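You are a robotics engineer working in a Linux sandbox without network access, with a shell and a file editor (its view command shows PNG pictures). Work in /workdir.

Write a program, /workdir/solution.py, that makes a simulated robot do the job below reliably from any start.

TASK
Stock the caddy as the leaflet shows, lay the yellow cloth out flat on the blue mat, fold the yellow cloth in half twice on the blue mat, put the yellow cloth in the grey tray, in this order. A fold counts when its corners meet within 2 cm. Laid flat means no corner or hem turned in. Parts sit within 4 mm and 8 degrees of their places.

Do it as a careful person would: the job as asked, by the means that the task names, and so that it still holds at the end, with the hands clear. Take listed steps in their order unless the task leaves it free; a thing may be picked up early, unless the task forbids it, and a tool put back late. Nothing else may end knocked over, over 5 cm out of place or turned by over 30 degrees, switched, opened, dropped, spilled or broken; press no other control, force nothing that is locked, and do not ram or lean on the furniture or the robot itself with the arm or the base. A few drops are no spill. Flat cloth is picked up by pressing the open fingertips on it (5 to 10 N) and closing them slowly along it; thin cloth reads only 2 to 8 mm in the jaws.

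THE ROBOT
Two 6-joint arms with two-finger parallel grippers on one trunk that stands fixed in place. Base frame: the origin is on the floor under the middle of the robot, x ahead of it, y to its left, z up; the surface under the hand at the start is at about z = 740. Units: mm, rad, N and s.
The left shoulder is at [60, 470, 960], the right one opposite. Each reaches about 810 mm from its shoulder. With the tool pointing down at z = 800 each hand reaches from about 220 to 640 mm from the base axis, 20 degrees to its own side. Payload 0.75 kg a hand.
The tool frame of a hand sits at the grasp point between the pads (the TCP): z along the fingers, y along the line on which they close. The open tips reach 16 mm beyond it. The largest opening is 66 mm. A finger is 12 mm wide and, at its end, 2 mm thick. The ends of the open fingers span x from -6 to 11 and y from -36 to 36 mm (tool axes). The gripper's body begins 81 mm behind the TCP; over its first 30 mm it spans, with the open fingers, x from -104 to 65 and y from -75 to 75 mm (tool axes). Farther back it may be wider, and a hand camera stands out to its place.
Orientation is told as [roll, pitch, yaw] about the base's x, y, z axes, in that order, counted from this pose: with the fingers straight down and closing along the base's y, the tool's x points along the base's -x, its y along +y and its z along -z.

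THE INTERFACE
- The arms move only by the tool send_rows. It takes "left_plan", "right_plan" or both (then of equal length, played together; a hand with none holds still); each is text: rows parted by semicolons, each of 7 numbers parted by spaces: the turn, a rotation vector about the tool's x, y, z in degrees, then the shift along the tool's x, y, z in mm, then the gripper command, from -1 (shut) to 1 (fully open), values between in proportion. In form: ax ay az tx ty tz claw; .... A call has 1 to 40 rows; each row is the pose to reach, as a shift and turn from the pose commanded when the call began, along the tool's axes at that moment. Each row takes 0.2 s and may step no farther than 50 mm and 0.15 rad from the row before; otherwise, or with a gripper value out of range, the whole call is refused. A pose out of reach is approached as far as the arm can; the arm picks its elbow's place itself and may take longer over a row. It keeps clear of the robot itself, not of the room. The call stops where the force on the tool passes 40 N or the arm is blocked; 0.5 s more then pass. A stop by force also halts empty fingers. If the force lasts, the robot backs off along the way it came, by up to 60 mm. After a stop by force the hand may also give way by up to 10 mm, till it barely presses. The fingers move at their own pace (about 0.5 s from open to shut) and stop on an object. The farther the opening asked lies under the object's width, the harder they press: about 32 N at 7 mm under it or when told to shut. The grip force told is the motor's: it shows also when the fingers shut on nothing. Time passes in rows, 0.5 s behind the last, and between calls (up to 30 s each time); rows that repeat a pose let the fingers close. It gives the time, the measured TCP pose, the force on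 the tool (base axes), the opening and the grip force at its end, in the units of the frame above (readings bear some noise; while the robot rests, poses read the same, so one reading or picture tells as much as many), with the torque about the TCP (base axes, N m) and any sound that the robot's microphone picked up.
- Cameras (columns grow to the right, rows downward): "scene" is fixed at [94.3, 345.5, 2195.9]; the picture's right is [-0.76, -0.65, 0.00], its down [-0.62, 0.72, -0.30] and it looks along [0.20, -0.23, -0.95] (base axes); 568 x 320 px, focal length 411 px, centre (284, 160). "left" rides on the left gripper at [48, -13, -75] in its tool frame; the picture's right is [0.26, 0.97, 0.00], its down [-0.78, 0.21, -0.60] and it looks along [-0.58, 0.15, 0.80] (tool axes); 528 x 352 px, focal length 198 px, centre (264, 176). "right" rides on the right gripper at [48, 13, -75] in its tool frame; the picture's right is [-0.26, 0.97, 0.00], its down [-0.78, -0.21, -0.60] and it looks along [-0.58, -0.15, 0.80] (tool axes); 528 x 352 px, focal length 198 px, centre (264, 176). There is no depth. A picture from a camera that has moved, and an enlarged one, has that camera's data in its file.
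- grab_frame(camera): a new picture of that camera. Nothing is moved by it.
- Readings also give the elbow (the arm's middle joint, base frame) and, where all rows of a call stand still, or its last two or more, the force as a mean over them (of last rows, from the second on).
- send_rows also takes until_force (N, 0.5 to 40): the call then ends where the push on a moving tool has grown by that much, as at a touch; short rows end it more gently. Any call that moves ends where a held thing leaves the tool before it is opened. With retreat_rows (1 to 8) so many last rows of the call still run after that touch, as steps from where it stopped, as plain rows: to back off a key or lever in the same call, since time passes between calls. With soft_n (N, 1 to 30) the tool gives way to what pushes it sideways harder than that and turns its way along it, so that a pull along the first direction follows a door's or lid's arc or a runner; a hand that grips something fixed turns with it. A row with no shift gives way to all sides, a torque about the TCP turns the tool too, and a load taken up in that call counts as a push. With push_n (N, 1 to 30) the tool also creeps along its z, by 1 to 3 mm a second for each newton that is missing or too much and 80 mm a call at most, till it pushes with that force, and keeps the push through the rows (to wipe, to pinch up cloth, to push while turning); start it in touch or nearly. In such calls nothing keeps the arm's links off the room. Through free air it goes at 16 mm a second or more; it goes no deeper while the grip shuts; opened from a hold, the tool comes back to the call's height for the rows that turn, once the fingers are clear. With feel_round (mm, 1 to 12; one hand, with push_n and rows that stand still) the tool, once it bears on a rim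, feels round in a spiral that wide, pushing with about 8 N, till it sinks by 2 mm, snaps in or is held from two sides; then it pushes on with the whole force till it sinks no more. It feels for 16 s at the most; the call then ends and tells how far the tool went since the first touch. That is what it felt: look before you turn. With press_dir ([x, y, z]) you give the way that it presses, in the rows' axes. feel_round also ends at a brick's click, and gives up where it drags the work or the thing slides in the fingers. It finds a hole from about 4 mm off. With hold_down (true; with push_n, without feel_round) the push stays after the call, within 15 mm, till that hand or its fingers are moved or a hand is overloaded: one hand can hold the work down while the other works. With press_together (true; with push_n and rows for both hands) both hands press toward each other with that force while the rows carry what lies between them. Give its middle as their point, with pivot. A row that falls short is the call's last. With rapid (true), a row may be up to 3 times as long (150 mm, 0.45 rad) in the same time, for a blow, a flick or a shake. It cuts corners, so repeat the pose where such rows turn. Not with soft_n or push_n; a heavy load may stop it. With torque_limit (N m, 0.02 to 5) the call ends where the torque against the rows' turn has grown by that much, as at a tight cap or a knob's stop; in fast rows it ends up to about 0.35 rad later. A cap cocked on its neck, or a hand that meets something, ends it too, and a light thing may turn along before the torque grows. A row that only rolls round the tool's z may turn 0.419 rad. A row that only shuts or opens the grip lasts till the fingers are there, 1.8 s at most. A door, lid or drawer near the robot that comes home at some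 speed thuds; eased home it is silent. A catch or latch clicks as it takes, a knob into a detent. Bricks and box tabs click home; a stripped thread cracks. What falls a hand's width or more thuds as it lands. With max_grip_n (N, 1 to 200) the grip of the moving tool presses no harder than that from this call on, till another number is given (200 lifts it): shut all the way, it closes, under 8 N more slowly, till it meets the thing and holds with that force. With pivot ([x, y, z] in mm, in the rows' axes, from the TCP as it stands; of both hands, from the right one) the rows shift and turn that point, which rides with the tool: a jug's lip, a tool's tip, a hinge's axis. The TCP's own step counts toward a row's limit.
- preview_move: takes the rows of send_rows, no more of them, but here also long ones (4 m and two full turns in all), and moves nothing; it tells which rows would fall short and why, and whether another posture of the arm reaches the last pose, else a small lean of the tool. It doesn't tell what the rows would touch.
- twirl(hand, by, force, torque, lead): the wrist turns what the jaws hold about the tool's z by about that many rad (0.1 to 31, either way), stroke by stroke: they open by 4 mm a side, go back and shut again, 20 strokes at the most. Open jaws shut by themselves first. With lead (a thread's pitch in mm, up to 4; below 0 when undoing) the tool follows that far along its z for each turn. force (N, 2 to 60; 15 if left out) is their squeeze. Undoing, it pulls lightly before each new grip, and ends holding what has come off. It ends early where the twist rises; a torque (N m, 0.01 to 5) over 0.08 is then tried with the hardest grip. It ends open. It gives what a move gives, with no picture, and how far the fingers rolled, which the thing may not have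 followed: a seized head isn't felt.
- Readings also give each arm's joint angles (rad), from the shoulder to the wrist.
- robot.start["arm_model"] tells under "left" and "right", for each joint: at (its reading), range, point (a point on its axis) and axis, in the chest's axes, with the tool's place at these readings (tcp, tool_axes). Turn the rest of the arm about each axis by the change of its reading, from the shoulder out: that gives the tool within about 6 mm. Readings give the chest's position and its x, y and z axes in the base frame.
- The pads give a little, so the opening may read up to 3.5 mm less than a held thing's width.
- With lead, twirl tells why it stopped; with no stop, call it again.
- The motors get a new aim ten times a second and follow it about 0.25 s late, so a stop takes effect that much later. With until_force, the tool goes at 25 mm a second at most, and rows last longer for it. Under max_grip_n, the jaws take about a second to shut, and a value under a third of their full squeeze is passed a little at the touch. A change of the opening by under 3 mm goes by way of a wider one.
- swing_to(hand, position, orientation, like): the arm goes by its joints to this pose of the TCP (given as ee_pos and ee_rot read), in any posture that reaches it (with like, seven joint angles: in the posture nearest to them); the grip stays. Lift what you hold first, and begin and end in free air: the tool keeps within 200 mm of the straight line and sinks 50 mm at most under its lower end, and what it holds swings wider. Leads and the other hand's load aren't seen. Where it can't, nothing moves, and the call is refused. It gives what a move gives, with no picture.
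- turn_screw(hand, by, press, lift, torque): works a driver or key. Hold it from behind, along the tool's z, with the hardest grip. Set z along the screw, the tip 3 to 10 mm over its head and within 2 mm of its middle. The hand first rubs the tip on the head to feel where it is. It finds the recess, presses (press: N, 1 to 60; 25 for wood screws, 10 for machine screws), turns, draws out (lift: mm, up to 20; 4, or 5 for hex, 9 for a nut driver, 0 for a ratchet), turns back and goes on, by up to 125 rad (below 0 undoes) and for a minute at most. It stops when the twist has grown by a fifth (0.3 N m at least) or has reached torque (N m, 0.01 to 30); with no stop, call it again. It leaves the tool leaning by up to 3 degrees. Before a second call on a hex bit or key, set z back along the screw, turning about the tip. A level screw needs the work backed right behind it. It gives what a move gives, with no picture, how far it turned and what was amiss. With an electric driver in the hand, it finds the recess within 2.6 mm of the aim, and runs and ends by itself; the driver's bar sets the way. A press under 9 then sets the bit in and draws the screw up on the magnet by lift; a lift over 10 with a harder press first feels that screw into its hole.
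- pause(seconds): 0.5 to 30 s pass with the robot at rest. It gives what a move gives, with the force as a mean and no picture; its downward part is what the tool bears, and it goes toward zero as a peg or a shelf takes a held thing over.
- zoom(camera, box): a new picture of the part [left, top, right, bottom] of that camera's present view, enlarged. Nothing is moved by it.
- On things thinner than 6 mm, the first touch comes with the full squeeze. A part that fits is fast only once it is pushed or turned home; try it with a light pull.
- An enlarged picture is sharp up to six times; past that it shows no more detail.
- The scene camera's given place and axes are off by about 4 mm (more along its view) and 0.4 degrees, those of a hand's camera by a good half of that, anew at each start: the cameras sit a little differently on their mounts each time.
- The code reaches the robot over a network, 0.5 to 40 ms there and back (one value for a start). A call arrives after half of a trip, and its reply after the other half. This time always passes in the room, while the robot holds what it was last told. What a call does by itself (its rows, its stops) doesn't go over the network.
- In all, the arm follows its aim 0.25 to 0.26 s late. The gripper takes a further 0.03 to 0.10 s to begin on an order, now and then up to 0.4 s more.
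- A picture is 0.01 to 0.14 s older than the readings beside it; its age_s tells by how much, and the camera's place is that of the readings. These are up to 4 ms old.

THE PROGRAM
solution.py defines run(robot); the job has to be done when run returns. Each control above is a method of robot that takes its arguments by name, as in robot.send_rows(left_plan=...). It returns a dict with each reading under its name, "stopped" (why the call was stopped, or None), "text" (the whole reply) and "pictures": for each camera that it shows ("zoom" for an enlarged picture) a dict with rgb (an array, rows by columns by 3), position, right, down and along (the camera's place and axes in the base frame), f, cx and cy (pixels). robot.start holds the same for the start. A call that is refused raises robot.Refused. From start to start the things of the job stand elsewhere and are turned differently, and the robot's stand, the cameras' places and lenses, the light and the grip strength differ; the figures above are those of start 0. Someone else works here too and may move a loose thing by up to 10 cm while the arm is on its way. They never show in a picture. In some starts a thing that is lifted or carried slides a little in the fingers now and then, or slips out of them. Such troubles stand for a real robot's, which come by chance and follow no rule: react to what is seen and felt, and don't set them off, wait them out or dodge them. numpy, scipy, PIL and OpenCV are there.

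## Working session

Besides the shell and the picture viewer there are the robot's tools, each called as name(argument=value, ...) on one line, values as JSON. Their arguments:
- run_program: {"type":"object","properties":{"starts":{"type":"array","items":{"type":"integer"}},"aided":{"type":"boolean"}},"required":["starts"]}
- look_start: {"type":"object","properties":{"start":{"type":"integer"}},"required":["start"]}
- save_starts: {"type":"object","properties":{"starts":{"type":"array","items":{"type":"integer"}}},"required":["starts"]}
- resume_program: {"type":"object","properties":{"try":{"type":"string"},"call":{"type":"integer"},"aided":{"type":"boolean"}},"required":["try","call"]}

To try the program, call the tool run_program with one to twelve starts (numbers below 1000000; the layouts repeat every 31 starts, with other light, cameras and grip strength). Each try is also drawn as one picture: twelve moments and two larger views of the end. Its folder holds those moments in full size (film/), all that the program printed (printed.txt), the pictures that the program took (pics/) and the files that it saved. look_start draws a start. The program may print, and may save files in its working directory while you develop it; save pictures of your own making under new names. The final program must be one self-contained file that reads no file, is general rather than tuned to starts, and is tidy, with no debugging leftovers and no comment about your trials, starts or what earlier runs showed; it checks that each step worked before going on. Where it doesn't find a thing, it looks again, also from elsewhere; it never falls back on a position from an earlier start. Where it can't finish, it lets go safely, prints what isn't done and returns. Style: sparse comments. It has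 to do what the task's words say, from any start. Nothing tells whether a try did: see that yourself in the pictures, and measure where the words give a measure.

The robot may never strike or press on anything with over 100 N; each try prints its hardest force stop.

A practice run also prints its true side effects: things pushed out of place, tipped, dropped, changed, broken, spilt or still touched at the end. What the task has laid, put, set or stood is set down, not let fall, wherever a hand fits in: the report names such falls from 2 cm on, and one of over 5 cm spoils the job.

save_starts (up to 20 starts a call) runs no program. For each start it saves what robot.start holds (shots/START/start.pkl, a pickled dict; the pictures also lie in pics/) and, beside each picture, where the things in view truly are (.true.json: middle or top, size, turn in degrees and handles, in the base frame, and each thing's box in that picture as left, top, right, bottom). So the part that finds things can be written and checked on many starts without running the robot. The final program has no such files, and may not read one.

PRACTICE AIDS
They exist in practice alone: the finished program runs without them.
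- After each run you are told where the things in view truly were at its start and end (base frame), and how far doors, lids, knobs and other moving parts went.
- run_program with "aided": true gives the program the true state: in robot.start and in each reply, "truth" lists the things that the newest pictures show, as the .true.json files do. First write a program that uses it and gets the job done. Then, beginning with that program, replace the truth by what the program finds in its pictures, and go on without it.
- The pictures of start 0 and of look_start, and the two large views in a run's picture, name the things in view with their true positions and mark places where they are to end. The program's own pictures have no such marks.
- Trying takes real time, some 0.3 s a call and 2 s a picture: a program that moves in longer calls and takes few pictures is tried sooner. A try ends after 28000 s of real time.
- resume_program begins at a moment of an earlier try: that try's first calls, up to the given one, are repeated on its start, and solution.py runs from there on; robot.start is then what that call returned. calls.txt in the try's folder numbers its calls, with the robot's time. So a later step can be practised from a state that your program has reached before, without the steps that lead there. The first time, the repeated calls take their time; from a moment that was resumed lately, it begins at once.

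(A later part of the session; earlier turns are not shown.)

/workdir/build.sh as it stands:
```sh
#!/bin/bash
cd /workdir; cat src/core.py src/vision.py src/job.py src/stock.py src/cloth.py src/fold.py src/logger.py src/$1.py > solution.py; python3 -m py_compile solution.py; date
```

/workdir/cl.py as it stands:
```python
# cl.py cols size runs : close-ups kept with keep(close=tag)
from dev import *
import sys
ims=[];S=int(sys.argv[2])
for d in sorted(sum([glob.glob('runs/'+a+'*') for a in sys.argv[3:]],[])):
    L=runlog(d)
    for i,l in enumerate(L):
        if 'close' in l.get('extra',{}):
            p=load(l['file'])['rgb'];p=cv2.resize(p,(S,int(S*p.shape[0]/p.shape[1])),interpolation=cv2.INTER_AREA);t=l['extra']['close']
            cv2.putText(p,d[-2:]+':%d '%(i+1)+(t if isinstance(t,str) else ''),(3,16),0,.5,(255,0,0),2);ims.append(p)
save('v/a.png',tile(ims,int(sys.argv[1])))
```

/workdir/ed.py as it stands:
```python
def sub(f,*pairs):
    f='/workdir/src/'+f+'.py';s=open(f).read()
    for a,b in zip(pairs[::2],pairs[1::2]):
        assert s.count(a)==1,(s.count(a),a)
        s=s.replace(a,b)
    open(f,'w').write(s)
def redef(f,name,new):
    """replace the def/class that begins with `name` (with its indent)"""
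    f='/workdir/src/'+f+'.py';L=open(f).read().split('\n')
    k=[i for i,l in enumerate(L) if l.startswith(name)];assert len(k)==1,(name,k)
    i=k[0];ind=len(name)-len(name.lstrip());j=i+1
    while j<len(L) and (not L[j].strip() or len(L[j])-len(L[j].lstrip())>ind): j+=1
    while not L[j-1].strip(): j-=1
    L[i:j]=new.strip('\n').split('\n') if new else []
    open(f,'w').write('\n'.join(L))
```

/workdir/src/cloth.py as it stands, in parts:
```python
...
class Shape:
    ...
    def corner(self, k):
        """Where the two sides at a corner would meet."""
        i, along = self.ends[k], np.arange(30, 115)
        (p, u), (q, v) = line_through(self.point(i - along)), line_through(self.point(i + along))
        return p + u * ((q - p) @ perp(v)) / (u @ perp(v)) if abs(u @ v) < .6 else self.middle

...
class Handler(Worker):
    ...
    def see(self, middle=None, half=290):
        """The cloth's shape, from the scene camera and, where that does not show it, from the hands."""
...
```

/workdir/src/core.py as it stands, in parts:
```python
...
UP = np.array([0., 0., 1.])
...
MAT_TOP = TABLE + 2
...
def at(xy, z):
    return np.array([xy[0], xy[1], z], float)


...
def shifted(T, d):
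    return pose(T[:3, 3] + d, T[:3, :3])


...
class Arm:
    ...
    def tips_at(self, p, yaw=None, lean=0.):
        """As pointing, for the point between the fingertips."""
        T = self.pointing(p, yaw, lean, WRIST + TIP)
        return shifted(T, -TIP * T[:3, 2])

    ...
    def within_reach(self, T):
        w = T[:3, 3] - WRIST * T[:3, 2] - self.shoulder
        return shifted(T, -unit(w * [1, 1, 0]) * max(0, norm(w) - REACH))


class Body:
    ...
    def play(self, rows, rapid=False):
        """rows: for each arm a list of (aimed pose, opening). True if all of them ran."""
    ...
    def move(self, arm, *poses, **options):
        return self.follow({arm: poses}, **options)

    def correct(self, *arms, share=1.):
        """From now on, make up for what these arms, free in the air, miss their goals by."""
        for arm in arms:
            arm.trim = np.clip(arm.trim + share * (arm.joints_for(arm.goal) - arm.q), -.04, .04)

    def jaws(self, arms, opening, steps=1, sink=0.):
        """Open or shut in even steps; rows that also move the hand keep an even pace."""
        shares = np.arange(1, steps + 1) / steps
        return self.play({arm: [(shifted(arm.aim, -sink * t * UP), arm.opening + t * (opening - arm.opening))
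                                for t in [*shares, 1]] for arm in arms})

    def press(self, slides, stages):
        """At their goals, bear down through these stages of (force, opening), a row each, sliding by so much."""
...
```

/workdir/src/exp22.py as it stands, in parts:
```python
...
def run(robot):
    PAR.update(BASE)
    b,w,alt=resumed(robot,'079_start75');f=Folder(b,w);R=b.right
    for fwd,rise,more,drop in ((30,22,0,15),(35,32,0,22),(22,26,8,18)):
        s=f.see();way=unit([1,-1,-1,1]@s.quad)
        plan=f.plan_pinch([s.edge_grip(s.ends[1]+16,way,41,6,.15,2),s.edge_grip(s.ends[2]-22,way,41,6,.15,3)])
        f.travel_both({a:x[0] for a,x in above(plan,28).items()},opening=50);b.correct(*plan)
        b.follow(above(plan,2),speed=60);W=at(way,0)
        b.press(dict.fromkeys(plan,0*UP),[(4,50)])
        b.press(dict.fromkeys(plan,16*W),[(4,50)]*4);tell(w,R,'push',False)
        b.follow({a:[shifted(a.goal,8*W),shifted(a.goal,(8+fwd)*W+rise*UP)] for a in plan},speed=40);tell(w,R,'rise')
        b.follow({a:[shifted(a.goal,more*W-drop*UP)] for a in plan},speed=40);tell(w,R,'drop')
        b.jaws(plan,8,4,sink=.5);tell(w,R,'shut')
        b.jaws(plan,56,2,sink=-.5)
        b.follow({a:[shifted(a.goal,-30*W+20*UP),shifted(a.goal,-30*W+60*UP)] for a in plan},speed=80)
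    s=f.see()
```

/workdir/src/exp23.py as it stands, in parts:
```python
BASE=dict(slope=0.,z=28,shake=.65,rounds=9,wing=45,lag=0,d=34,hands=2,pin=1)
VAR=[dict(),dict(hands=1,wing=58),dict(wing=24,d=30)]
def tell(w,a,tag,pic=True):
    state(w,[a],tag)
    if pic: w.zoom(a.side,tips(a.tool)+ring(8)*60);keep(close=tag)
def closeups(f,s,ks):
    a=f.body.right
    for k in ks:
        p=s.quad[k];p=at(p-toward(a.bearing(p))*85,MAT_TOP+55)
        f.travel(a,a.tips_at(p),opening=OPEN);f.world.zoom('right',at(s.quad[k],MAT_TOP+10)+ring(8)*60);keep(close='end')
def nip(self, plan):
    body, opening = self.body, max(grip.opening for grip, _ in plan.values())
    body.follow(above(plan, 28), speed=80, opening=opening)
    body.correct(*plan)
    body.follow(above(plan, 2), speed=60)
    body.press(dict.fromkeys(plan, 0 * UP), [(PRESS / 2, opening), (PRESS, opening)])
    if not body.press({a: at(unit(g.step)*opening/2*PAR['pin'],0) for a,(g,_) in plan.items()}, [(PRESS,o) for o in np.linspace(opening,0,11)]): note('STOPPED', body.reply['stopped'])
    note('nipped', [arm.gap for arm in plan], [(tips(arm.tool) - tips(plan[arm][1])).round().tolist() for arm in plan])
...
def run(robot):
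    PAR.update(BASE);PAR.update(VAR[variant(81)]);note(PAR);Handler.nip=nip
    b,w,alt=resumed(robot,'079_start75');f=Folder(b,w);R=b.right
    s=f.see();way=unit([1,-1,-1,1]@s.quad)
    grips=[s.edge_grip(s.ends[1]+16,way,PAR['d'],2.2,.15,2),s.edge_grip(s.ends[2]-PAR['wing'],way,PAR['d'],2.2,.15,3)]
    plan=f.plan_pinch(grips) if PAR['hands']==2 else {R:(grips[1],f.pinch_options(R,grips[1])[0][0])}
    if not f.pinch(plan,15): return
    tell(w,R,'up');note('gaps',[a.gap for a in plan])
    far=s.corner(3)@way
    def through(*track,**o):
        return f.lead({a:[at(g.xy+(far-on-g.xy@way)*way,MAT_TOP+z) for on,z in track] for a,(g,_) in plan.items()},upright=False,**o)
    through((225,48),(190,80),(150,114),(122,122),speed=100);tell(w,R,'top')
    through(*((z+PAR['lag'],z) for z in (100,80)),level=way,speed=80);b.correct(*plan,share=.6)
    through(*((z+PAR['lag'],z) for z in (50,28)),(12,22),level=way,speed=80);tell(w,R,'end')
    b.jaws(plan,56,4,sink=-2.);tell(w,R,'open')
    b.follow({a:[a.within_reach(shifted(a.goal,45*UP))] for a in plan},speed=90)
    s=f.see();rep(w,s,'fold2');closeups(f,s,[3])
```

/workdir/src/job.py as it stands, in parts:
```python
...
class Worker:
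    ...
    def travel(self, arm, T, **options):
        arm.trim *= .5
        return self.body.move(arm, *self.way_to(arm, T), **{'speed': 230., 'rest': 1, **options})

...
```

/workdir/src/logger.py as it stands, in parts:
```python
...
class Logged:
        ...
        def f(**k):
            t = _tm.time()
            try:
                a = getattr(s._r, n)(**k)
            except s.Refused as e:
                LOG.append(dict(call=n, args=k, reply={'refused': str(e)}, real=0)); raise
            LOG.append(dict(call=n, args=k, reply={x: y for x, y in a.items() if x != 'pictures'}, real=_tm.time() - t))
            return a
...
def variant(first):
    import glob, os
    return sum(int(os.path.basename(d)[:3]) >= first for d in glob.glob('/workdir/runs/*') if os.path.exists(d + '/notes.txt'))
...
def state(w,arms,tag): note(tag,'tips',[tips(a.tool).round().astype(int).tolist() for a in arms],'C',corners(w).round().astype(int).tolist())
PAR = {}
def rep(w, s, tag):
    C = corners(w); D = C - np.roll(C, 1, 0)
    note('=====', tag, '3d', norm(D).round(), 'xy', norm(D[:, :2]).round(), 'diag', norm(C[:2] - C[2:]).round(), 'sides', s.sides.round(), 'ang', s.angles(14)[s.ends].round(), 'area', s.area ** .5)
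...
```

resume_program(try="079_start75", call=311, aided=true)

```text
start 75: the program ran to its end; ended at 505 s after 25 calls; force stops 0; side effects: none; picture: runs/082_start75/film.png
truly, at the start (base frame, mm): cleaning caddy middle [360.0, 319.0, 758.0], turned 120.0 degrees; alcohol dispenser middle [431.0, 597.0, 789.0], turned -103.0 degrees; flux remover can middle [525.0, 367.0, 802.0], turned 30.0 degrees; lacquer bottle middle [596.0, 516.0, 786.0], turned 160.0 degrees; swab tube middle [506.0, 296.0, 792.0], turned 72.0 degrees; flux bottle middle [621.0, 342.0, 790.0], turned 119.0 degrees; solder tube middle [465.0, 464.0, 780.0], turned 126.0 degrees; yellow cloth middle [608.0, -252.0, 756.0], its own corners [[563.0, -282.0, 741.0], [618.0, -332.0, 752.0], [685.0, -167.0, 741.0], [555.0, -216.0, 741.0]], 26% lying open; blue mat top [425.0, 60.0, 742.0], turned -90.0 degrees; clean tray top [358.0, -275.0, 744.0], turned -90.0 degrees; grey tray middle [358.0, -275.0, 750.0], turned -90.0 degrees
truly, at the end (base frame, mm): cleaning caddy middle [361.0, 319.0, 758.0], turned 120.0 degrees; alcohol dispenser middle [368.0, 253.0, 796.0], turned -158.0 degrees; flux remover can middle [333.0, 311.0, 809.0], turned -34.0 degrees; lacquer bottle middle [303.0, 362.0, 792.0], turned 100.0 degrees; swab tube middle [422.0, 287.0, 799.0], turned 111.0 degrees; flux bottle middle [387.0, 342.0, 796.0], turned -160.0 degrees; solder tube middle [358.0, 393.0, 785.0], turned 67.0 degrees; yellow cloth middle [510.0, -46.0, 747.0], its own corners [[557.0, -123.0, 743.0], [558.0, -117.0, 743.0], [590.0, -101.0, 761.0], [557.0, -73.0, 777.0]], 27% lying open; blue mat top [425.0, 60.0, 742.0], turned -90.0 degrees; clean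 tray top [353.0, -286.0, 744.0], turned -92.0 degrees; grey tray middle [353.0, -286.0, 750.0], turned -92.0 degrees; leaflet middle [772.0, 122.0, 873.0], turned -87.0 degrees
```

resume_program(try="079_start75", call=311, aided=true)

```text
start 75: the program ran to its end; ended at 513 s after 26 calls; force stops 0; side effects: none; picture: runs/083_start75/film.png
truly, at the start (base frame, mm): cleaning caddy middle [360.0, 319.0, 758.0], turned 120.0 degrees; alcohol dispenser middle [431.0, 597.0, 789.0], turned -103.0 degrees; flux remover can middle [525.0, 367.0, 802.0], turned 30.0 degrees; lacquer bottle middle [596.0, 516.0, 786.0], turned 160.0 degrees; swab tube middle [506.0, 296.0, 792.0], turned 72.0 degrees; flux bottle middle [621.0, 342.0, 790.0], turned 119.0 degrees; solder tube middle [465.0, 464.0, 780.0], turned 126.0 degrees; yellow cloth middle [608.0, -252.0, 756.0], its own corners [[563.0, -282.0, 741.0], [618.0, -332.0, 752.0], [685.0, -167.0, 741.0], [555.0, -216.0, 741.0]], 26% lying open; blue mat top [425.0, 60.0, 742.0], turned -90.0 degrees; clean tray top [358.0, -275.0, 744.0], turned -90.0 degrees; grey tray middle [358.0, -275.0, 750.0], turned -90.0 degrees
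truly, at the end (base frame, mm): cleaning caddy middle [361.0, 319.0, 758.0], turned 120.0 degrees; alcohol dispenser middle [368.0, 253.0, 796.0], turned -158.0 degrees; flux remover can middle [333.0, 311.0, 809.0], turned -34.0 degrees; lacquer bottle middle [303.0, 362.0, 792.0], turned 100.0 degrees; swab tube middle [422.0, 287.0, 799.0], turned 111.0 degrees; flux bottle middle [387.0, 342.0, 796.0], turned -160.0 degrees; solder tube middle [358.0, 393.0, 785.0], turned 67.0 degrees; yellow cloth middle [504.0, -46.0, 747.0], its own corners [[556.0, -111.0, 743.0], [557.0, -105.0, 743.0], [571.0, -121.0, 743.0], [570.0, -113.0, 757.0]], 28% lying open; blue mat top [425.0, 60.0, 742.0], turned -90.0 degrees; clean tray top [353.0, -286.0, 744.0], turned -92.0 degrees; grey tray middle [353.0, -286.0, 750.0], turned -92.0 degrees; leaflet middle [772.0, 122.0, 873.0], turned -87.0 degrees
```

```bash
cd /workdir; for n in 081 082 083; do grep -v "site\|unmoved" runs/${n}_start75/notes.txt | cut -c1-170; done; python3 cl.py 5 320 082 083
```

```text
[0] {'slope': 0.0, 'z': 28, 'shake': 0.65, 'rounds': 9, 'wing': 45, 'lag': 0, 'd': 34, 'hands': 2, 'pin': 1}
[5] cloth [[ 556 -121  743] [ 559 -109  743] [ 291 -112  748] [ 280 -115  745]] 0.49 761.00 area 195.88 [276  12 268  11]
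[5] plan 20.34 [('left', [292.0, -2.0], -8, 34, 43), ('right', [293.0, -70.0], 8, 6, 43)]
[12] STOPPED stopped in row 4 (left hand): the force on the tool passed its limit at 40 N (the readings are from after the stop); the commanded pose is now the measured o
[12] nipped [26.0, 30.2] [[-3.0, -0.0, 1.0], [-5.0, -3.0, -4.0]]
[12] MISSED [26.0, 30.2]
[15] real 29.64 cpu 1.36
[0] {'slope': 0.0, 'z': 28, 'shake': 0.65, 'rounds': 9, 'wing': 58, 'lag': 0, 'd': 34, 'hands': 1, 'pin': 1}
[5] cloth [[ 556 -121  743] [ 559 -109  743] [ 291 -112  748] [ 280 -115  745]] 0.49 761.00 area 195.88 [276  12 268  11]
[11] nipped [8.1] [[13.0, -0.0, -3.0]]
[12] up tips [[318, -59, 763]] C [[551, -120, 743], [553, -108, 743], [290, -81, 766], [288, -85, 758]]
[13] gaps [2.2]
[13] steer room [60] apart  short [0] end [[0, 0, 0]]
[14] top tips [[441, -58, 862]] C [[551, -120, 743], [553, -108, 743], [414, -86, 865], [412, -88, 861]]
[15] steer room [60] apart  short [0] end [[0, 2, 0]]
[16] steer room [60] apart  short [0] end [[0, 17, -2]]
[17] end tips [[550, -57, 762]] C [[555, -122, 743], [556, -116, 743], [530, -87, 765], [525, -75, 767]]
[19] open tips [[551, -56, 763]] C [[555, -122, 743], [556, -116, 743], [580, -98, 770], [555, -73, 776]]
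[23] cloth [[ 555 -122  743] [ 556 -116  743] [ 588 -100  761] [ 555  -72  777]] 0.27 778.00 area 144.23 [60  6 40 46]
[23] ===== fold2 3d [60.  6. 40. 46.] xy [50.  6. 36. 43.] diag [44. 56.] sides [144. 139. 156. 111.] ang [106. 111.  99. 100.] area 144.23
[25] real 61.05 cpu 1.45
[0] {'slope': 0.0, 'z': 28, 'shake': 0.65, 'rounds': 9, 'wing': 24, 'lag': 0, 'd': 30, 'hands': 2, 'pin': 1}
[5] cloth [[ 556 -121  743] [ 559 -109  743] [ 291 -112  748] [ 280 -115  745]] 0.49 761.00 area 195.88 [276  12 268  11]
[5] plan 16.26 [('left', [290.0, -3.0], 0, 23, 39), ('right', [293.0, -91.0], 0, 11, 39)]
[12] nipped [2.2, 2.2] [[4.0, 1.0, 1.0], [7.0, 0.0, -4.0]]
[13] up tips [[312, -89, 764]] C [[547, -109, 743], [549, -96, 743], [305, -111, 775], [297, -103, 764]]
[14] gaps [2.5, 2.2]
[14] steer room [60, 60] apart 32.11 short [0, 0] end [[0, -4, 0], [0, 0, 0]]
[15] top tips [[438, -90, 860]] C [[548, -109, 743], [550, -96, 743], [443, -122, 869], [424, -104, 862]]
[16] steer room [60, 60] apart 32.11 short [0, 0] end [[0, 0, 0], [0, 0, 0]]
[17] steer room [60, 60] apart 32.11 short [0, 0] end [[0, -13, 0], [0, 2, 0]]
[18] end tips [[550, -88, 762]] C [[554, -110, 743], [557, -100, 743], [554, -119, 771], [539, -100, 768]]
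[20] open tips [[552, -89, 763]] C [[554, -110, 743], [555, -103, 743], [567, -120, 743], [511, -94, 766]]
[24] cloth [[ 554 -110  743] [ 555 -104  743] [ 569 -120  743] [ 568 -112  757]] 0.28 765.00 area 145.51 [19  6 21 16]
[24] ===== fold2 3d [20.  6. 21. 16.] xy [14.  6. 21.  8.] diag [18. 21.] sides [149. 139. 138. 121.] ang [119. 108. 104. 127.] area 145.51
[26] real 80.76 cpu 2.35
```

View /workdir/v/a.png

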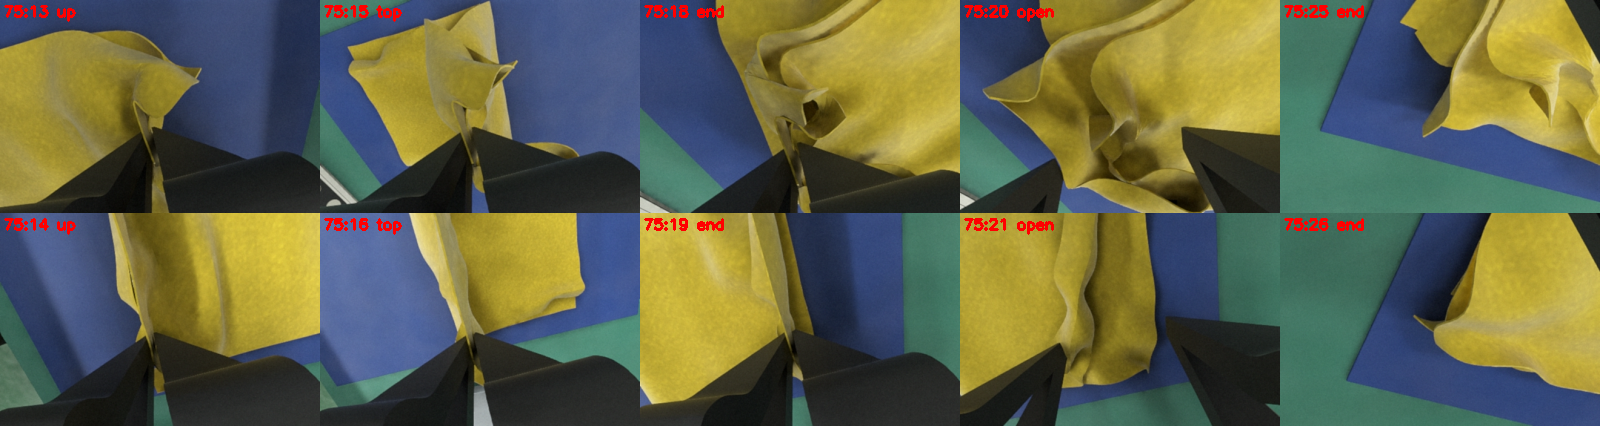

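```bash
cd /workdir
python3 - <<'EOF'
from ed import *
sub('exp23',"VAR=[dict(),dict(hands=1,wing=58),dict(wing=24,d=30)]","VAR=[dict(wing=24,d=30,pin=0,sweep=0),dict(wing=20,d=26,pin=.6,sweep=0),dict(wing=28,d=34,pin=1,sweep=20),dict(wing=16,d=30,pin=1,sweep=20)]",
"variant(81)","variant(84)",
"for z in (50,28)),(12,22),level","for z in (50,)),(25,25),level",
"b.jaws(plan,56,4,sink=-2.);tell(w,R,'open')","""W=at(way,0)
    b.play({a:[(a.within_reach(shifted(a.aim,t*(22+PAR['sweep'])*W)),min(40,60*t)) for t in np.arange(1,7)/6] for a in plan});tell(w,R,'open')
    for a in plan: a.goal=a.within_reach(shifted(a.goal,(22+PAR['sweep'])*W))""")
EOF
./build.sh exp23
```

```text
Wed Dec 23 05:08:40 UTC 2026
```

resume_program(try="079_start75", call=311, aided=true)

```text
start 75: the program ran to its end; ended at 517 s after 26 calls; force stops 0; side effects: none; picture: runs/084_start75/film.png
truly, at the start (base frame, mm): cleaning caddy middle [360.0, 319.0, 758.0], turned 120.0 degrees; alcohol dispenser middle [431.0, 597.0, 789.0], turned -103.0 degrees; flux remover can middle [525.0, 367.0, 802.0], turned 30.0 degrees; lacquer bottle middle [596.0, 516.0, 786.0], turned 160.0 degrees; swab tube middle [506.0, 296.0, 792.0], turned 72.0 degrees; flux bottle middle [621.0, 342.0, 790.0], turned 119.0 degrees; solder tube middle [465.0, 464.0, 780.0], turned 126.0 degrees; yellow cloth middle [608.0, -252.0, 756.0], its own corners [[563.0, -282.0, 741.0], [618.0, -332.0, 752.0], [685.0, -167.0, 741.0], [555.0, -216.0, 741.0]], 26% lying open; blue mat top [425.0, 60.0, 742.0], turned -90.0 degrees; clean tray top [358.0, -275.0, 744.0], turned -90.0 degrees; grey tray middle [358.0, -275.0, 750.0], turned -90.0 degrees
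truly, at the end (base frame, mm): cleaning caddy middle [361.0, 319.0, 758.0], turned 120.0 degrees; alcohol dispenser middle [368.0, 253.0, 796.0], turned -158.0 degrees; flux remover can middle [333.0, 311.0, 809.0], turned -34.0 degrees; lacquer bottle middle [303.0, 362.0, 792.0], turned 100.0 degrees; swab tube middle [422.0, 287.0, 799.0], turned 111.0 degrees; flux bottle middle [387.0, 342.0, 796.0], turned -160.0 degrees; solder tube middle [358.0, 393.0, 785.0], turned 67.0 degrees; yellow cloth middle [504.0, -54.0, 747.0], its own corners [[576.0, -102.0, 743.0], [575.0, -91.0, 743.0], [525.0, -110.0, 764.0], [517.0, -110.0, 754.0]], 24% lying open; blue mat top [425.0, 60.0, 742.0], turned -90.0 degrees; clean tray top [353.0, -286.0, 744.0], turned -92.0 degrees; grey tray middle [353.0, -286.0, 750.0], turned -92.0 degrees; leaflet middle [772.0, 122.0, 873.0], turned -87.0 degrees
```

resume_program(try="079_start75", call=311, aided=true)

```text
start 75: the program ran to its end; ended at 508 s after 26 calls; force stops 0; side effects: none; picture: runs/085_start75/film.png
truly, at the start (base frame, mm): cleaning caddy middle [360.0, 319.0, 758.0], turned 120.0 degrees; alcohol dispenser middle [431.0, 597.0, 789.0], turned -103.0 degrees; flux remover can middle [525.0, 367.0, 802.0], turned 30.0 degrees; lacquer bottle middle [596.0, 516.0, 786.0], turned 160.0 degrees; swab tube middle [506.0, 296.0, 792.0], turned 72.0 degrees; flux bottle middle [621.0, 342.0, 790.0], turned 119.0 degrees; solder tube middle [465.0, 464.0, 780.0], turned 126.0 degrees; yellow cloth middle [608.0, -252.0, 756.0], its own corners [[563.0, -282.0, 741.0], [618.0, -332.0, 752.0], [685.0, -167.0, 741.0], [555.0, -216.0, 741.0]], 26% lying open; blue mat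 top [425.0, 60.0, 742.0], turned -90.0 degrees; clean tray top [358.0, -275.0, 744.0], turned -90.0 degrees; grey tray middle [358.0, -275.0, 750.0], turned -90.0 degrees
truly, at the end (base frame, mm): cleaning caddy middle [361.0, 319.0, 758.0], turned 120.0 degrees; alcohol dispenser middle [368.0, 253.0, 796.0], turned -158.0 degrees; flux remover can middle [333.0, 311.0, 809.0], turned -34.0 degrees; lacquer bottle middle [303.0, 362.0, 792.0], turned 100.0 degrees; swab tube middle [422.0, 287.0, 799.0], turned 111.0 degrees; flux bottle middle [387.0, 342.0, 796.0], turned -160.0 degrees; solder tube middle [358.0, 393.0, 785.0], turned 67.0 degrees; yellow cloth middle [493.0, -44.0, 747.0], its own corners [[563.0, -121.0, 743.0], [564.0, -110.0, 743.0], [564.0, -102.0, 779.0], [412.0, 3.0, 755.0]], 27% lying open; blue mat top [425.0, 60.0, 742.0], turned -90.0 degrees; clean tray top [353.0, -286.0, 744.0], turned -92.0 degrees; grey tray middle [353.0, -286.0, 750.0], turned -92.0 degrees; leaflet middle [772.0, 122.0, 873.0], turned -87.0 degrees
```

resume_program(try="079_start75", call=311, aided=true)

```text
start 75: the program ran to its end; ended at 507 s after 26 calls; force stops 0; side effects: none; picture: runs/086_start75/film.png
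truly, at the start (base frame, mm): cleaning caddy middle [360.0, 319.0, 758.0], turned 120.0 degrees; alcohol dispenser middle [431.0, 597.0, 789.0], turned -103.0 degrees; flux remover can middle [525.0, 367.0, 802.0], turned 30.0 degrees; lacquer bottle middle [596.0, 516.0, 786.0], turned 160.0 degrees; swab tube middle [506.0, 296.0, 792.0], turned 72.0 degrees; flux bottle middle [621.0, 342.0, 790.0], turned 119.0 degrees; solder tube middle [465.0, 464.0, 780.0], turned 126.0 degrees; yellow cloth middle [608.0, -252.0, 756.0], its own corners [[563.0, -282.0, 741.0], [618.0, -332.0, 752.0], [685.0, -167.0, 741.0], [555.0, -216.0, 741.0]], 26% lying open; blue mat top [425.0, 60.0, 742.0], turned -90.0 degrees; clean tray top [358.0, -275.0, 744.0], turned -90.0 degrees; grey tray middle [358.0, -275.0, 750.0], turned -90.0 degrees
truly, at the end (base frame, mm): cleaning caddy middle [361.0, 319.0, 758.0], turned 120.0 degrees; alcohol dispenser middle [368.0, 253.0, 796.0], turned -158.0 degrees; flux remover can middle [333.0, 311.0, 809.0], turned -34.0 degrees; lacquer bottle middle [303.0, 362.0, 792.0], turned 100.0 degrees; swab tube middle [422.0, 287.0, 799.0], turned 111.0 degrees; flux bottle middle [387.0, 342.0, 796.0], turned -160.0 degrees; solder tube middle [358.0, 393.0, 785.0], turned 67.0 degrees; yellow cloth middle [501.0, -49.0, 747.0], its own corners [[559.0, -115.0, 743.0], [561.0, -104.0, 743.0], [575.0, -115.0, 748.0], [548.0, -105.0, 780.0]], 26% lying open; blue mat top [425.0, 60.0, 742.0], turned -90.0 degrees; clean tray top [353.0, -286.0, 744.0], turned -92.0 degrees; grey tray middle [353.0, -286.0, 750.0], turned -92.0 degrees; leaflet middle [772.0, 122.0, 873.0], turned -87.0 degrees
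```

resume_program(try="079_start75", call=311, aided=true)

```text
start 75: the program ran to its end; ended at 506 s after 26 calls; force stops 0; side effects: none; picture: runs/087_start75/film.png
truly, at the start (base frame, mm): cleaning caddy middle [360.0, 319.0, 758.0], turned 120.0 degrees; alcohol dispenser middle [431.0, 597.0, 789.0], turned -103.0 degrees; flux remover can middle [525.0, 367.0, 802.0], turned 30.0 degrees; lacquer bottle middle [596.0, 516.0, 786.0], turned 160.0 degrees; swab tube middle [506.0, 296.0, 792.0], turned 72.0 degrees; flux bottle middle [621.0, 342.0, 790.0], turned 119.0 degrees; solder tube middle [465.0, 464.0, 780.0], turned 126.0 degrees; yellow cloth middle [608.0, -252.0, 756.0], its own corners [[563.0, -282.0, 741.0], [618.0, -332.0, 752.0], [685.0, -167.0, 741.0], [555.0, -216.0, 741.0]], 26% lying open; blue mat top [425.0, 60.0, 742.0], turned -90.0 degrees; clean tray top [358.0, -275.0, 744.0], turned -90.0 degrees; grey tray middle [358.0, -275.0, 750.0], turned -90.0 degrees
truly, at the end (base frame, mm): cleaning caddy middle [361.0, 319.0, 758.0], turned 120.0 degrees; alcohol dispenser middle [368.0, 253.0, 796.0], turned -158.0 degrees; flux remover can middle [333.0, 311.0, 809.0], turned -34.0 degrees; lacquer bottle middle [303.0, 362.0, 792.0], turned 100.0 degrees; swab tube middle [422.0, 287.0, 799.0], turned 111.0 degrees; flux bottle middle [387.0, 342.0, 796.0], turned -160.0 degrees; solder tube middle [358.0, 393.0, 785.0], turned 67.0 degrees; yellow cloth middle [497.0, -50.0, 747.0], its own corners [[551.0, -121.0, 743.0], [553.0, -111.0, 743.0], [566.0, -110.0, 772.0], [548.0, -111.0, 771.0]], 26% lying open; blue mat top [425.0, 60.0, 742.0], turned -90.0 degrees; clean tray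 top [353.0, -286.0, 744.0], turned -92.0 degrees; grey tray middle [353.0, -286.0, 750.0], turned -92.0 degrees; leaflet middle [772.0, 122.0, 873.0], turned -87.0 degrees
```

```bash
cd /workdir; for n in 084 085 086 087; do grep  "nipped\|STOP\| up \| end tips\|open\|cloth" runs/${n}_start75/notes.txt | tail -n +2| cut -c1-130; done; python3 cl.py 5 320 084 085 086 087
```

```text
[12] nipped [2.5, 2.2] [[1.0, -2.0, 1.0], [-4.0, -3.0, -3.0]]
[13] up tips [[293, -89, 763]] C [[544, -108, 743], [545, -96, 744], [292, -99, 775], [292, -104, 765]]
[18] end tips [[537, -89, 765]] C [[573, -101, 743], [573, -90, 743], [535, -99, 777], [536, -103, 767]]
[20] open tips [[550, -96, 765]] C [[574, -101, 743], [573, -90, 743], [528, -110, 767], [525, -110, 768]]
[24] cloth [[ 574 -101  743] [ 573  -90  743] [ 523 -109  764] [ 515 -109  754]] 0.24 776.00 area 134.06 [60 11 57 12]
[12] nipped [7.8, 1.7] [[-3.0, -1.0, 1.0], [-1.0, -1.0, -3.0]]
[13] up tips [[302, -92, 764]] C [[546, -115, 743], [547, -105, 743], [299, -94, 778], [271, -90, 752]]
[18] end tips [[537, -93, 764]] C [[561, -120, 743], [562, -109, 743], [533, -95, 779], [413, 5, 759]]
[20] open tips [[548, -101, 765]] C [[561, -120, 743], [562, -109, 743], [559, -101, 781], [411, 4, 756]]
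[24] cloth [[ 561 -120  743] [ 562 -109  743] [ 562 -101  779] [ 410    3  755]] 0.27 779.00 area 144.35 [195  11  36 186]
[12] nipped [2.2, 2.5] [[10.0, -4.0, 1.0], [11.0, -3.0, -4.0]]
[13] up tips [[319, -86, 762]] C [[554, -114, 743], [556, -103, 743], [320, -100, 800], [307, -98, 760]]
[18] end tips [[536, -86, 765]] C [[557, -114, 743], [559, -104, 743], [536, -106, 799], [522, -95, 763]]
[20] open tips [[558, -103, 766]] C [[557, -114, 743], [559, -103, 743], [573, -114, 748], [546, -104, 780]]
[24] cloth [[ 557 -114  743] [ 559 -103  743] [ 573 -114  748] [ 546 -104  780]] 0.26 780.00 area 142.43 [39 11 18 43]
[12] nipped [2.2, 2.5] [[6.0, 1.0, 1.0], [7.0, -2.0, -3.0]]
[13] up tips [[314, -98, 765]] C [[548, -119, 743], [549, -108, 743], [311, -99, 782], [311, -101, 776]]
[18] end tips [[536, -98, 765]] C [[549, -120, 743], [551, -110, 743], [533, -99, 782], [533, -101, 776]]
[20] open tips [[557, -114, 767]] C [[549, -120, 743], [551, -110, 743], [564, -109, 771], [546, -110, 770]]
[24] cloth [[ 549 -120  743] [ 551 -110  743] [ 564 -109  772] [ 546 -110  771]] 0.26 772.00 area 142.53 [29 10 31 18]
```

View /workdir/v/a.png

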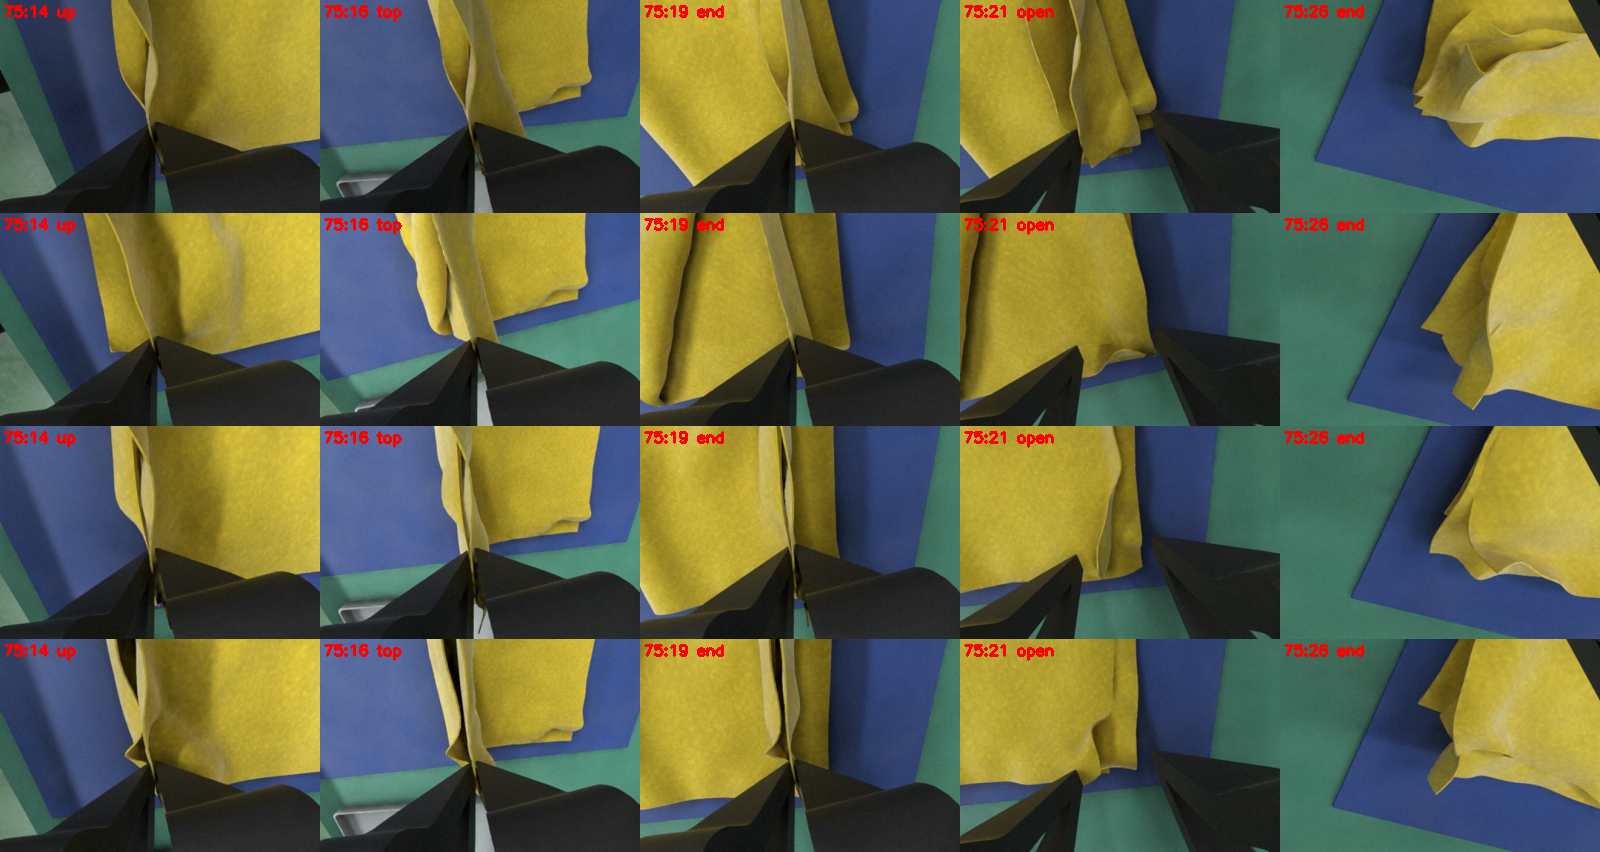

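```bash
cd /workdir
python3 - <<'EOF'
from ed import *
sub('exp23',"VAR[variant(84)]","VAR[3]",
"    s=f.see();way=","""    s=f.see();closeups(f,s,[3]);c=s.corner(3)
    for d in ((-12,18),(-30,18)): dab(f,c+d,c+d)
    closeups(f,s,[3]);state(w,[R],'dabbed')
    way=""",
"rep(w,s,'fold2');closeups(f,s,[3])","""rep(w,s,'fold2');closeups(f,s,[3])
    for d in (14,30):
        dab(f,c+(-45,d),c+(-8,d));closeups(f,s,[3]);state(w,[R],'dabbed')""",
"def nip(","""def dab(f,a,c):
    b=f.body;R=b.right;T=R.tips_at(at(c,MAT_TOP+10),np.pi/2)
    f.travel(R,R.tips_at(at(a,MAT_TOP+60),np.pi/2),opening=4);b.correct(R)
    b.move(R,R.tips_at(at(a,MAT_TOP+32),np.pi/2),T,speed=50);b.press({R:0*UP},[(8,4),(16,4)]);tell(f.world,R,'dab')
    b.move(R,shifted(T,40*UP))
def nip(""")
EOF
./build.sh exp23
```

```text
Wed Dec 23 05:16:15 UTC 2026
```

resume_program(try="079_start75", call=311, aided=true)

```text
start 75: the program ran to its end; ended at 548 s after 54 calls; force stops 0; side effects: none; picture: runs/088_start75/film.png
truly, at the start (base frame, mm): cleaning caddy middle [360.0, 319.0, 758.0], turned 120.0 degrees; alcohol dispenser middle [431.0, 597.0, 789.0], turned -103.0 degrees; flux remover can middle [525.0, 367.0, 802.0], turned 30.0 degrees; lacquer bottle middle [596.0, 516.0, 786.0], turned 160.0 degrees; swab tube middle [506.0, 296.0, 792.0], turned 72.0 degrees; flux bottle middle [621.0, 342.0, 790.0], turned 119.0 degrees; solder tube middle [465.0, 464.0, 780.0], turned 126.0 degrees; yellow cloth middle [608.0, -252.0, 756.0], its own corners [[563.0, -282.0, 741.0], [618.0, -332.0, 752.0], [685.0, -167.0, 741.0], [555.0, -216.0, 741.0]], 26% lying open; blue mat top [425.0, 60.0, 742.0], turned -90.0 degrees; clean tray top [358.0, -275.0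, 744.0], turned -90.0 degrees; grey tray middle [358.0, -275.0, 750.0], turned -90.0 degrees
truly, at the end (base frame, mm): cleaning caddy middle [361.0, 319.0, 758.0], turned 120.0 degrees; alcohol dispenser middle [368.0, 253.0, 796.0], turned -158.0 degrees; flux remover can middle [333.0, 311.0, 809.0], turned -34.0 degrees; lacquer bottle middle [303.0, 362.0, 792.0], turned 100.0 degrees; swab tube middle [422.0, 287.0, 799.0], turned 111.0 degrees; flux bottle middle [387.0, 342.0, 796.0], turned -160.0 degrees; solder tube middle [358.0, 393.0, 785.0], turned 67.0 degrees; yellow cloth middle [496.0, -53.0, 745.0], its own corners [[545.0, -124.0, 743.0], [548.0, -123.0, 743.0], [570.0, -125.0, 749.0], [561.0, -117.0, 749.0]], 27% lying open; blue mat top [425.0, 60.0, 742.0], turned -90.0 degrees; clean tray top [353.0, -286.0, 744.0], turned -92.0 degrees; grey tray middle [353.0, -286.0, 750.0], turned -92.0 degrees; leaflet middle [772.0, 122.0, 873.0], turned -87.0 degrees
```

```bash
cd /workdir; for n in 088; do grep  "nipped\|STOP\| up \| end tips\|open\|cloth\|dab" runs/${n}_start75/notes.txt | cut -c1-130; done; python3 cl.py 5 320 088
```

```text
[5] cloth [[ 556 -121  743] [ 559 -109  743] [ 291 -112  748] [ 280 -115  745]] 0.49 761.00 area 195.89 [276  12 268  11]
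[10] dab tips [[544, -101, 741]] C [[554, -123, 743], [553, -121, 744], [291, -112, 748], [280, -115, 745]]
[15] dab tips [[531, -100, 740]] C [[553, -124, 743], [554, -122, 744], [291, -112, 748], [280, -115, 745]]
[19] dabbed tips [[486, -166, 796]] C [[553, -124, 743], [555, -122, 743], [291, -112, 748], [280, -115, 745]]
[26] nipped [2.2, 2.8] [[7.0, -3.0, 1.0], [8.0, 0.0, -3.0]]
[27] up tips [[314, -96, 766]] C [[548, -119, 743], [550, -117, 743], [311, -98, 783], [312, -102, 776]]
[32] end tips [[535, -95, 766]] C [[549, -119, 743], [551, -116, 743], [532, -98, 783], [533, -101, 775]]
[34] open tips [[555, -112, 766]] C [[549, -119, 743], [551, -118, 743], [573, -116, 753], [561, -108, 753]]
[38] cloth [[ 549 -119  743] [ 551 -118  743] [ 573 -116  753] [ 561 -108  753]] 0.28 761.00 area 143.95 [19  2 24 14]
[43] dab tips [[550, -105, 741]] C [[548, -120, 742], [550, -118, 742], [571, -121, 743], [560, -114, 744]]
[47] dabbed tips [[504, -159, 797]] C [[547, -120, 743], [550, -119, 743], [572, -120, 749], [562, -113, 749]]
[50] dab tips [[553, -89, 742]] C [[547, -120, 742], [549, -119, 743], [571, -121, 750], [562, -115, 748]]
[54] dabbed tips [[505, -159, 796]] C [[543, -123, 743], [546, -122, 743], [568, -124, 749], [559, -116, 749]]
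```

View /workdir/v/a.png

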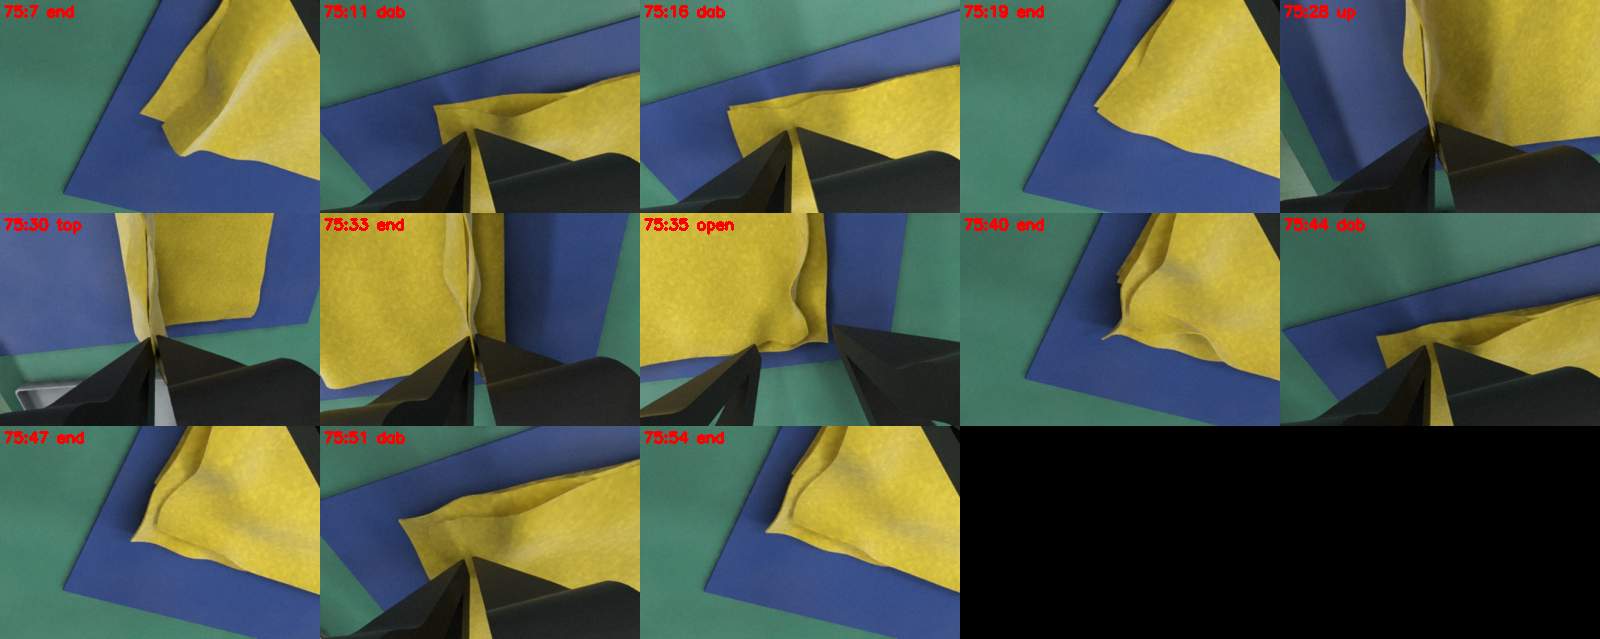

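```bash
cd /workdir
cat tops.py | head -30; for s in 76 77 78 79; do echo $s $(grep " DO \|MISSED\|PUT DOWN\|STOPPED" runs/079_start$s/notes.txt | cut -c1-22 | tr '\n' ' '); done; python3 tops.py 150 runs/079_start{76,77,78,79}
```

```text
from dev import *
import sys
rows=[[cv2.resize(cv2.imread(f)[30:-30,30:-30,::-1],(int(sys.argv[1]),)*2,interpolation=cv2.INTER_AREA) for f in sorted(glob.glob(r+'/top_*.png'))] for r in sys.argv[2:]]
n=min(max(map(len,rows)),1900//int(sys.argv[1]));ims=[]
for r in rows: ims+=r+[np.zeros((9,9,3),np.uint8)]*(-len(r)%n)
save('v/a.png',tile(ims,n))
76 [204] DO tip [220] DO chord [242] DO hem [262] DO hem [278] DO chord [298] DO tip [312] DO tip [328] DO hem [346] DO hem
77 [217] DO tip [232] DO chord [255] MISSED [0.0, 1.8 [268] DO chord [288] DO hem [306] DO hem [323] DO hem [340] DO hem [356] DO hem
78 [205] DO tip [221] DO chord [244] DO chord [265] DO hem [283] DO hem [298] MISSED [0.0, 1.5 [311] DO hem [327] DO hem [343] DO hem
79 [226] DO tip [242] DO chord [262] MISSED [2.2, 0.0 [275] DO chord [293] DO hem [318] DO hem [333] DO hem [348] DO stroke [356] DO hem [371] DO stroke [379] DO hem
```

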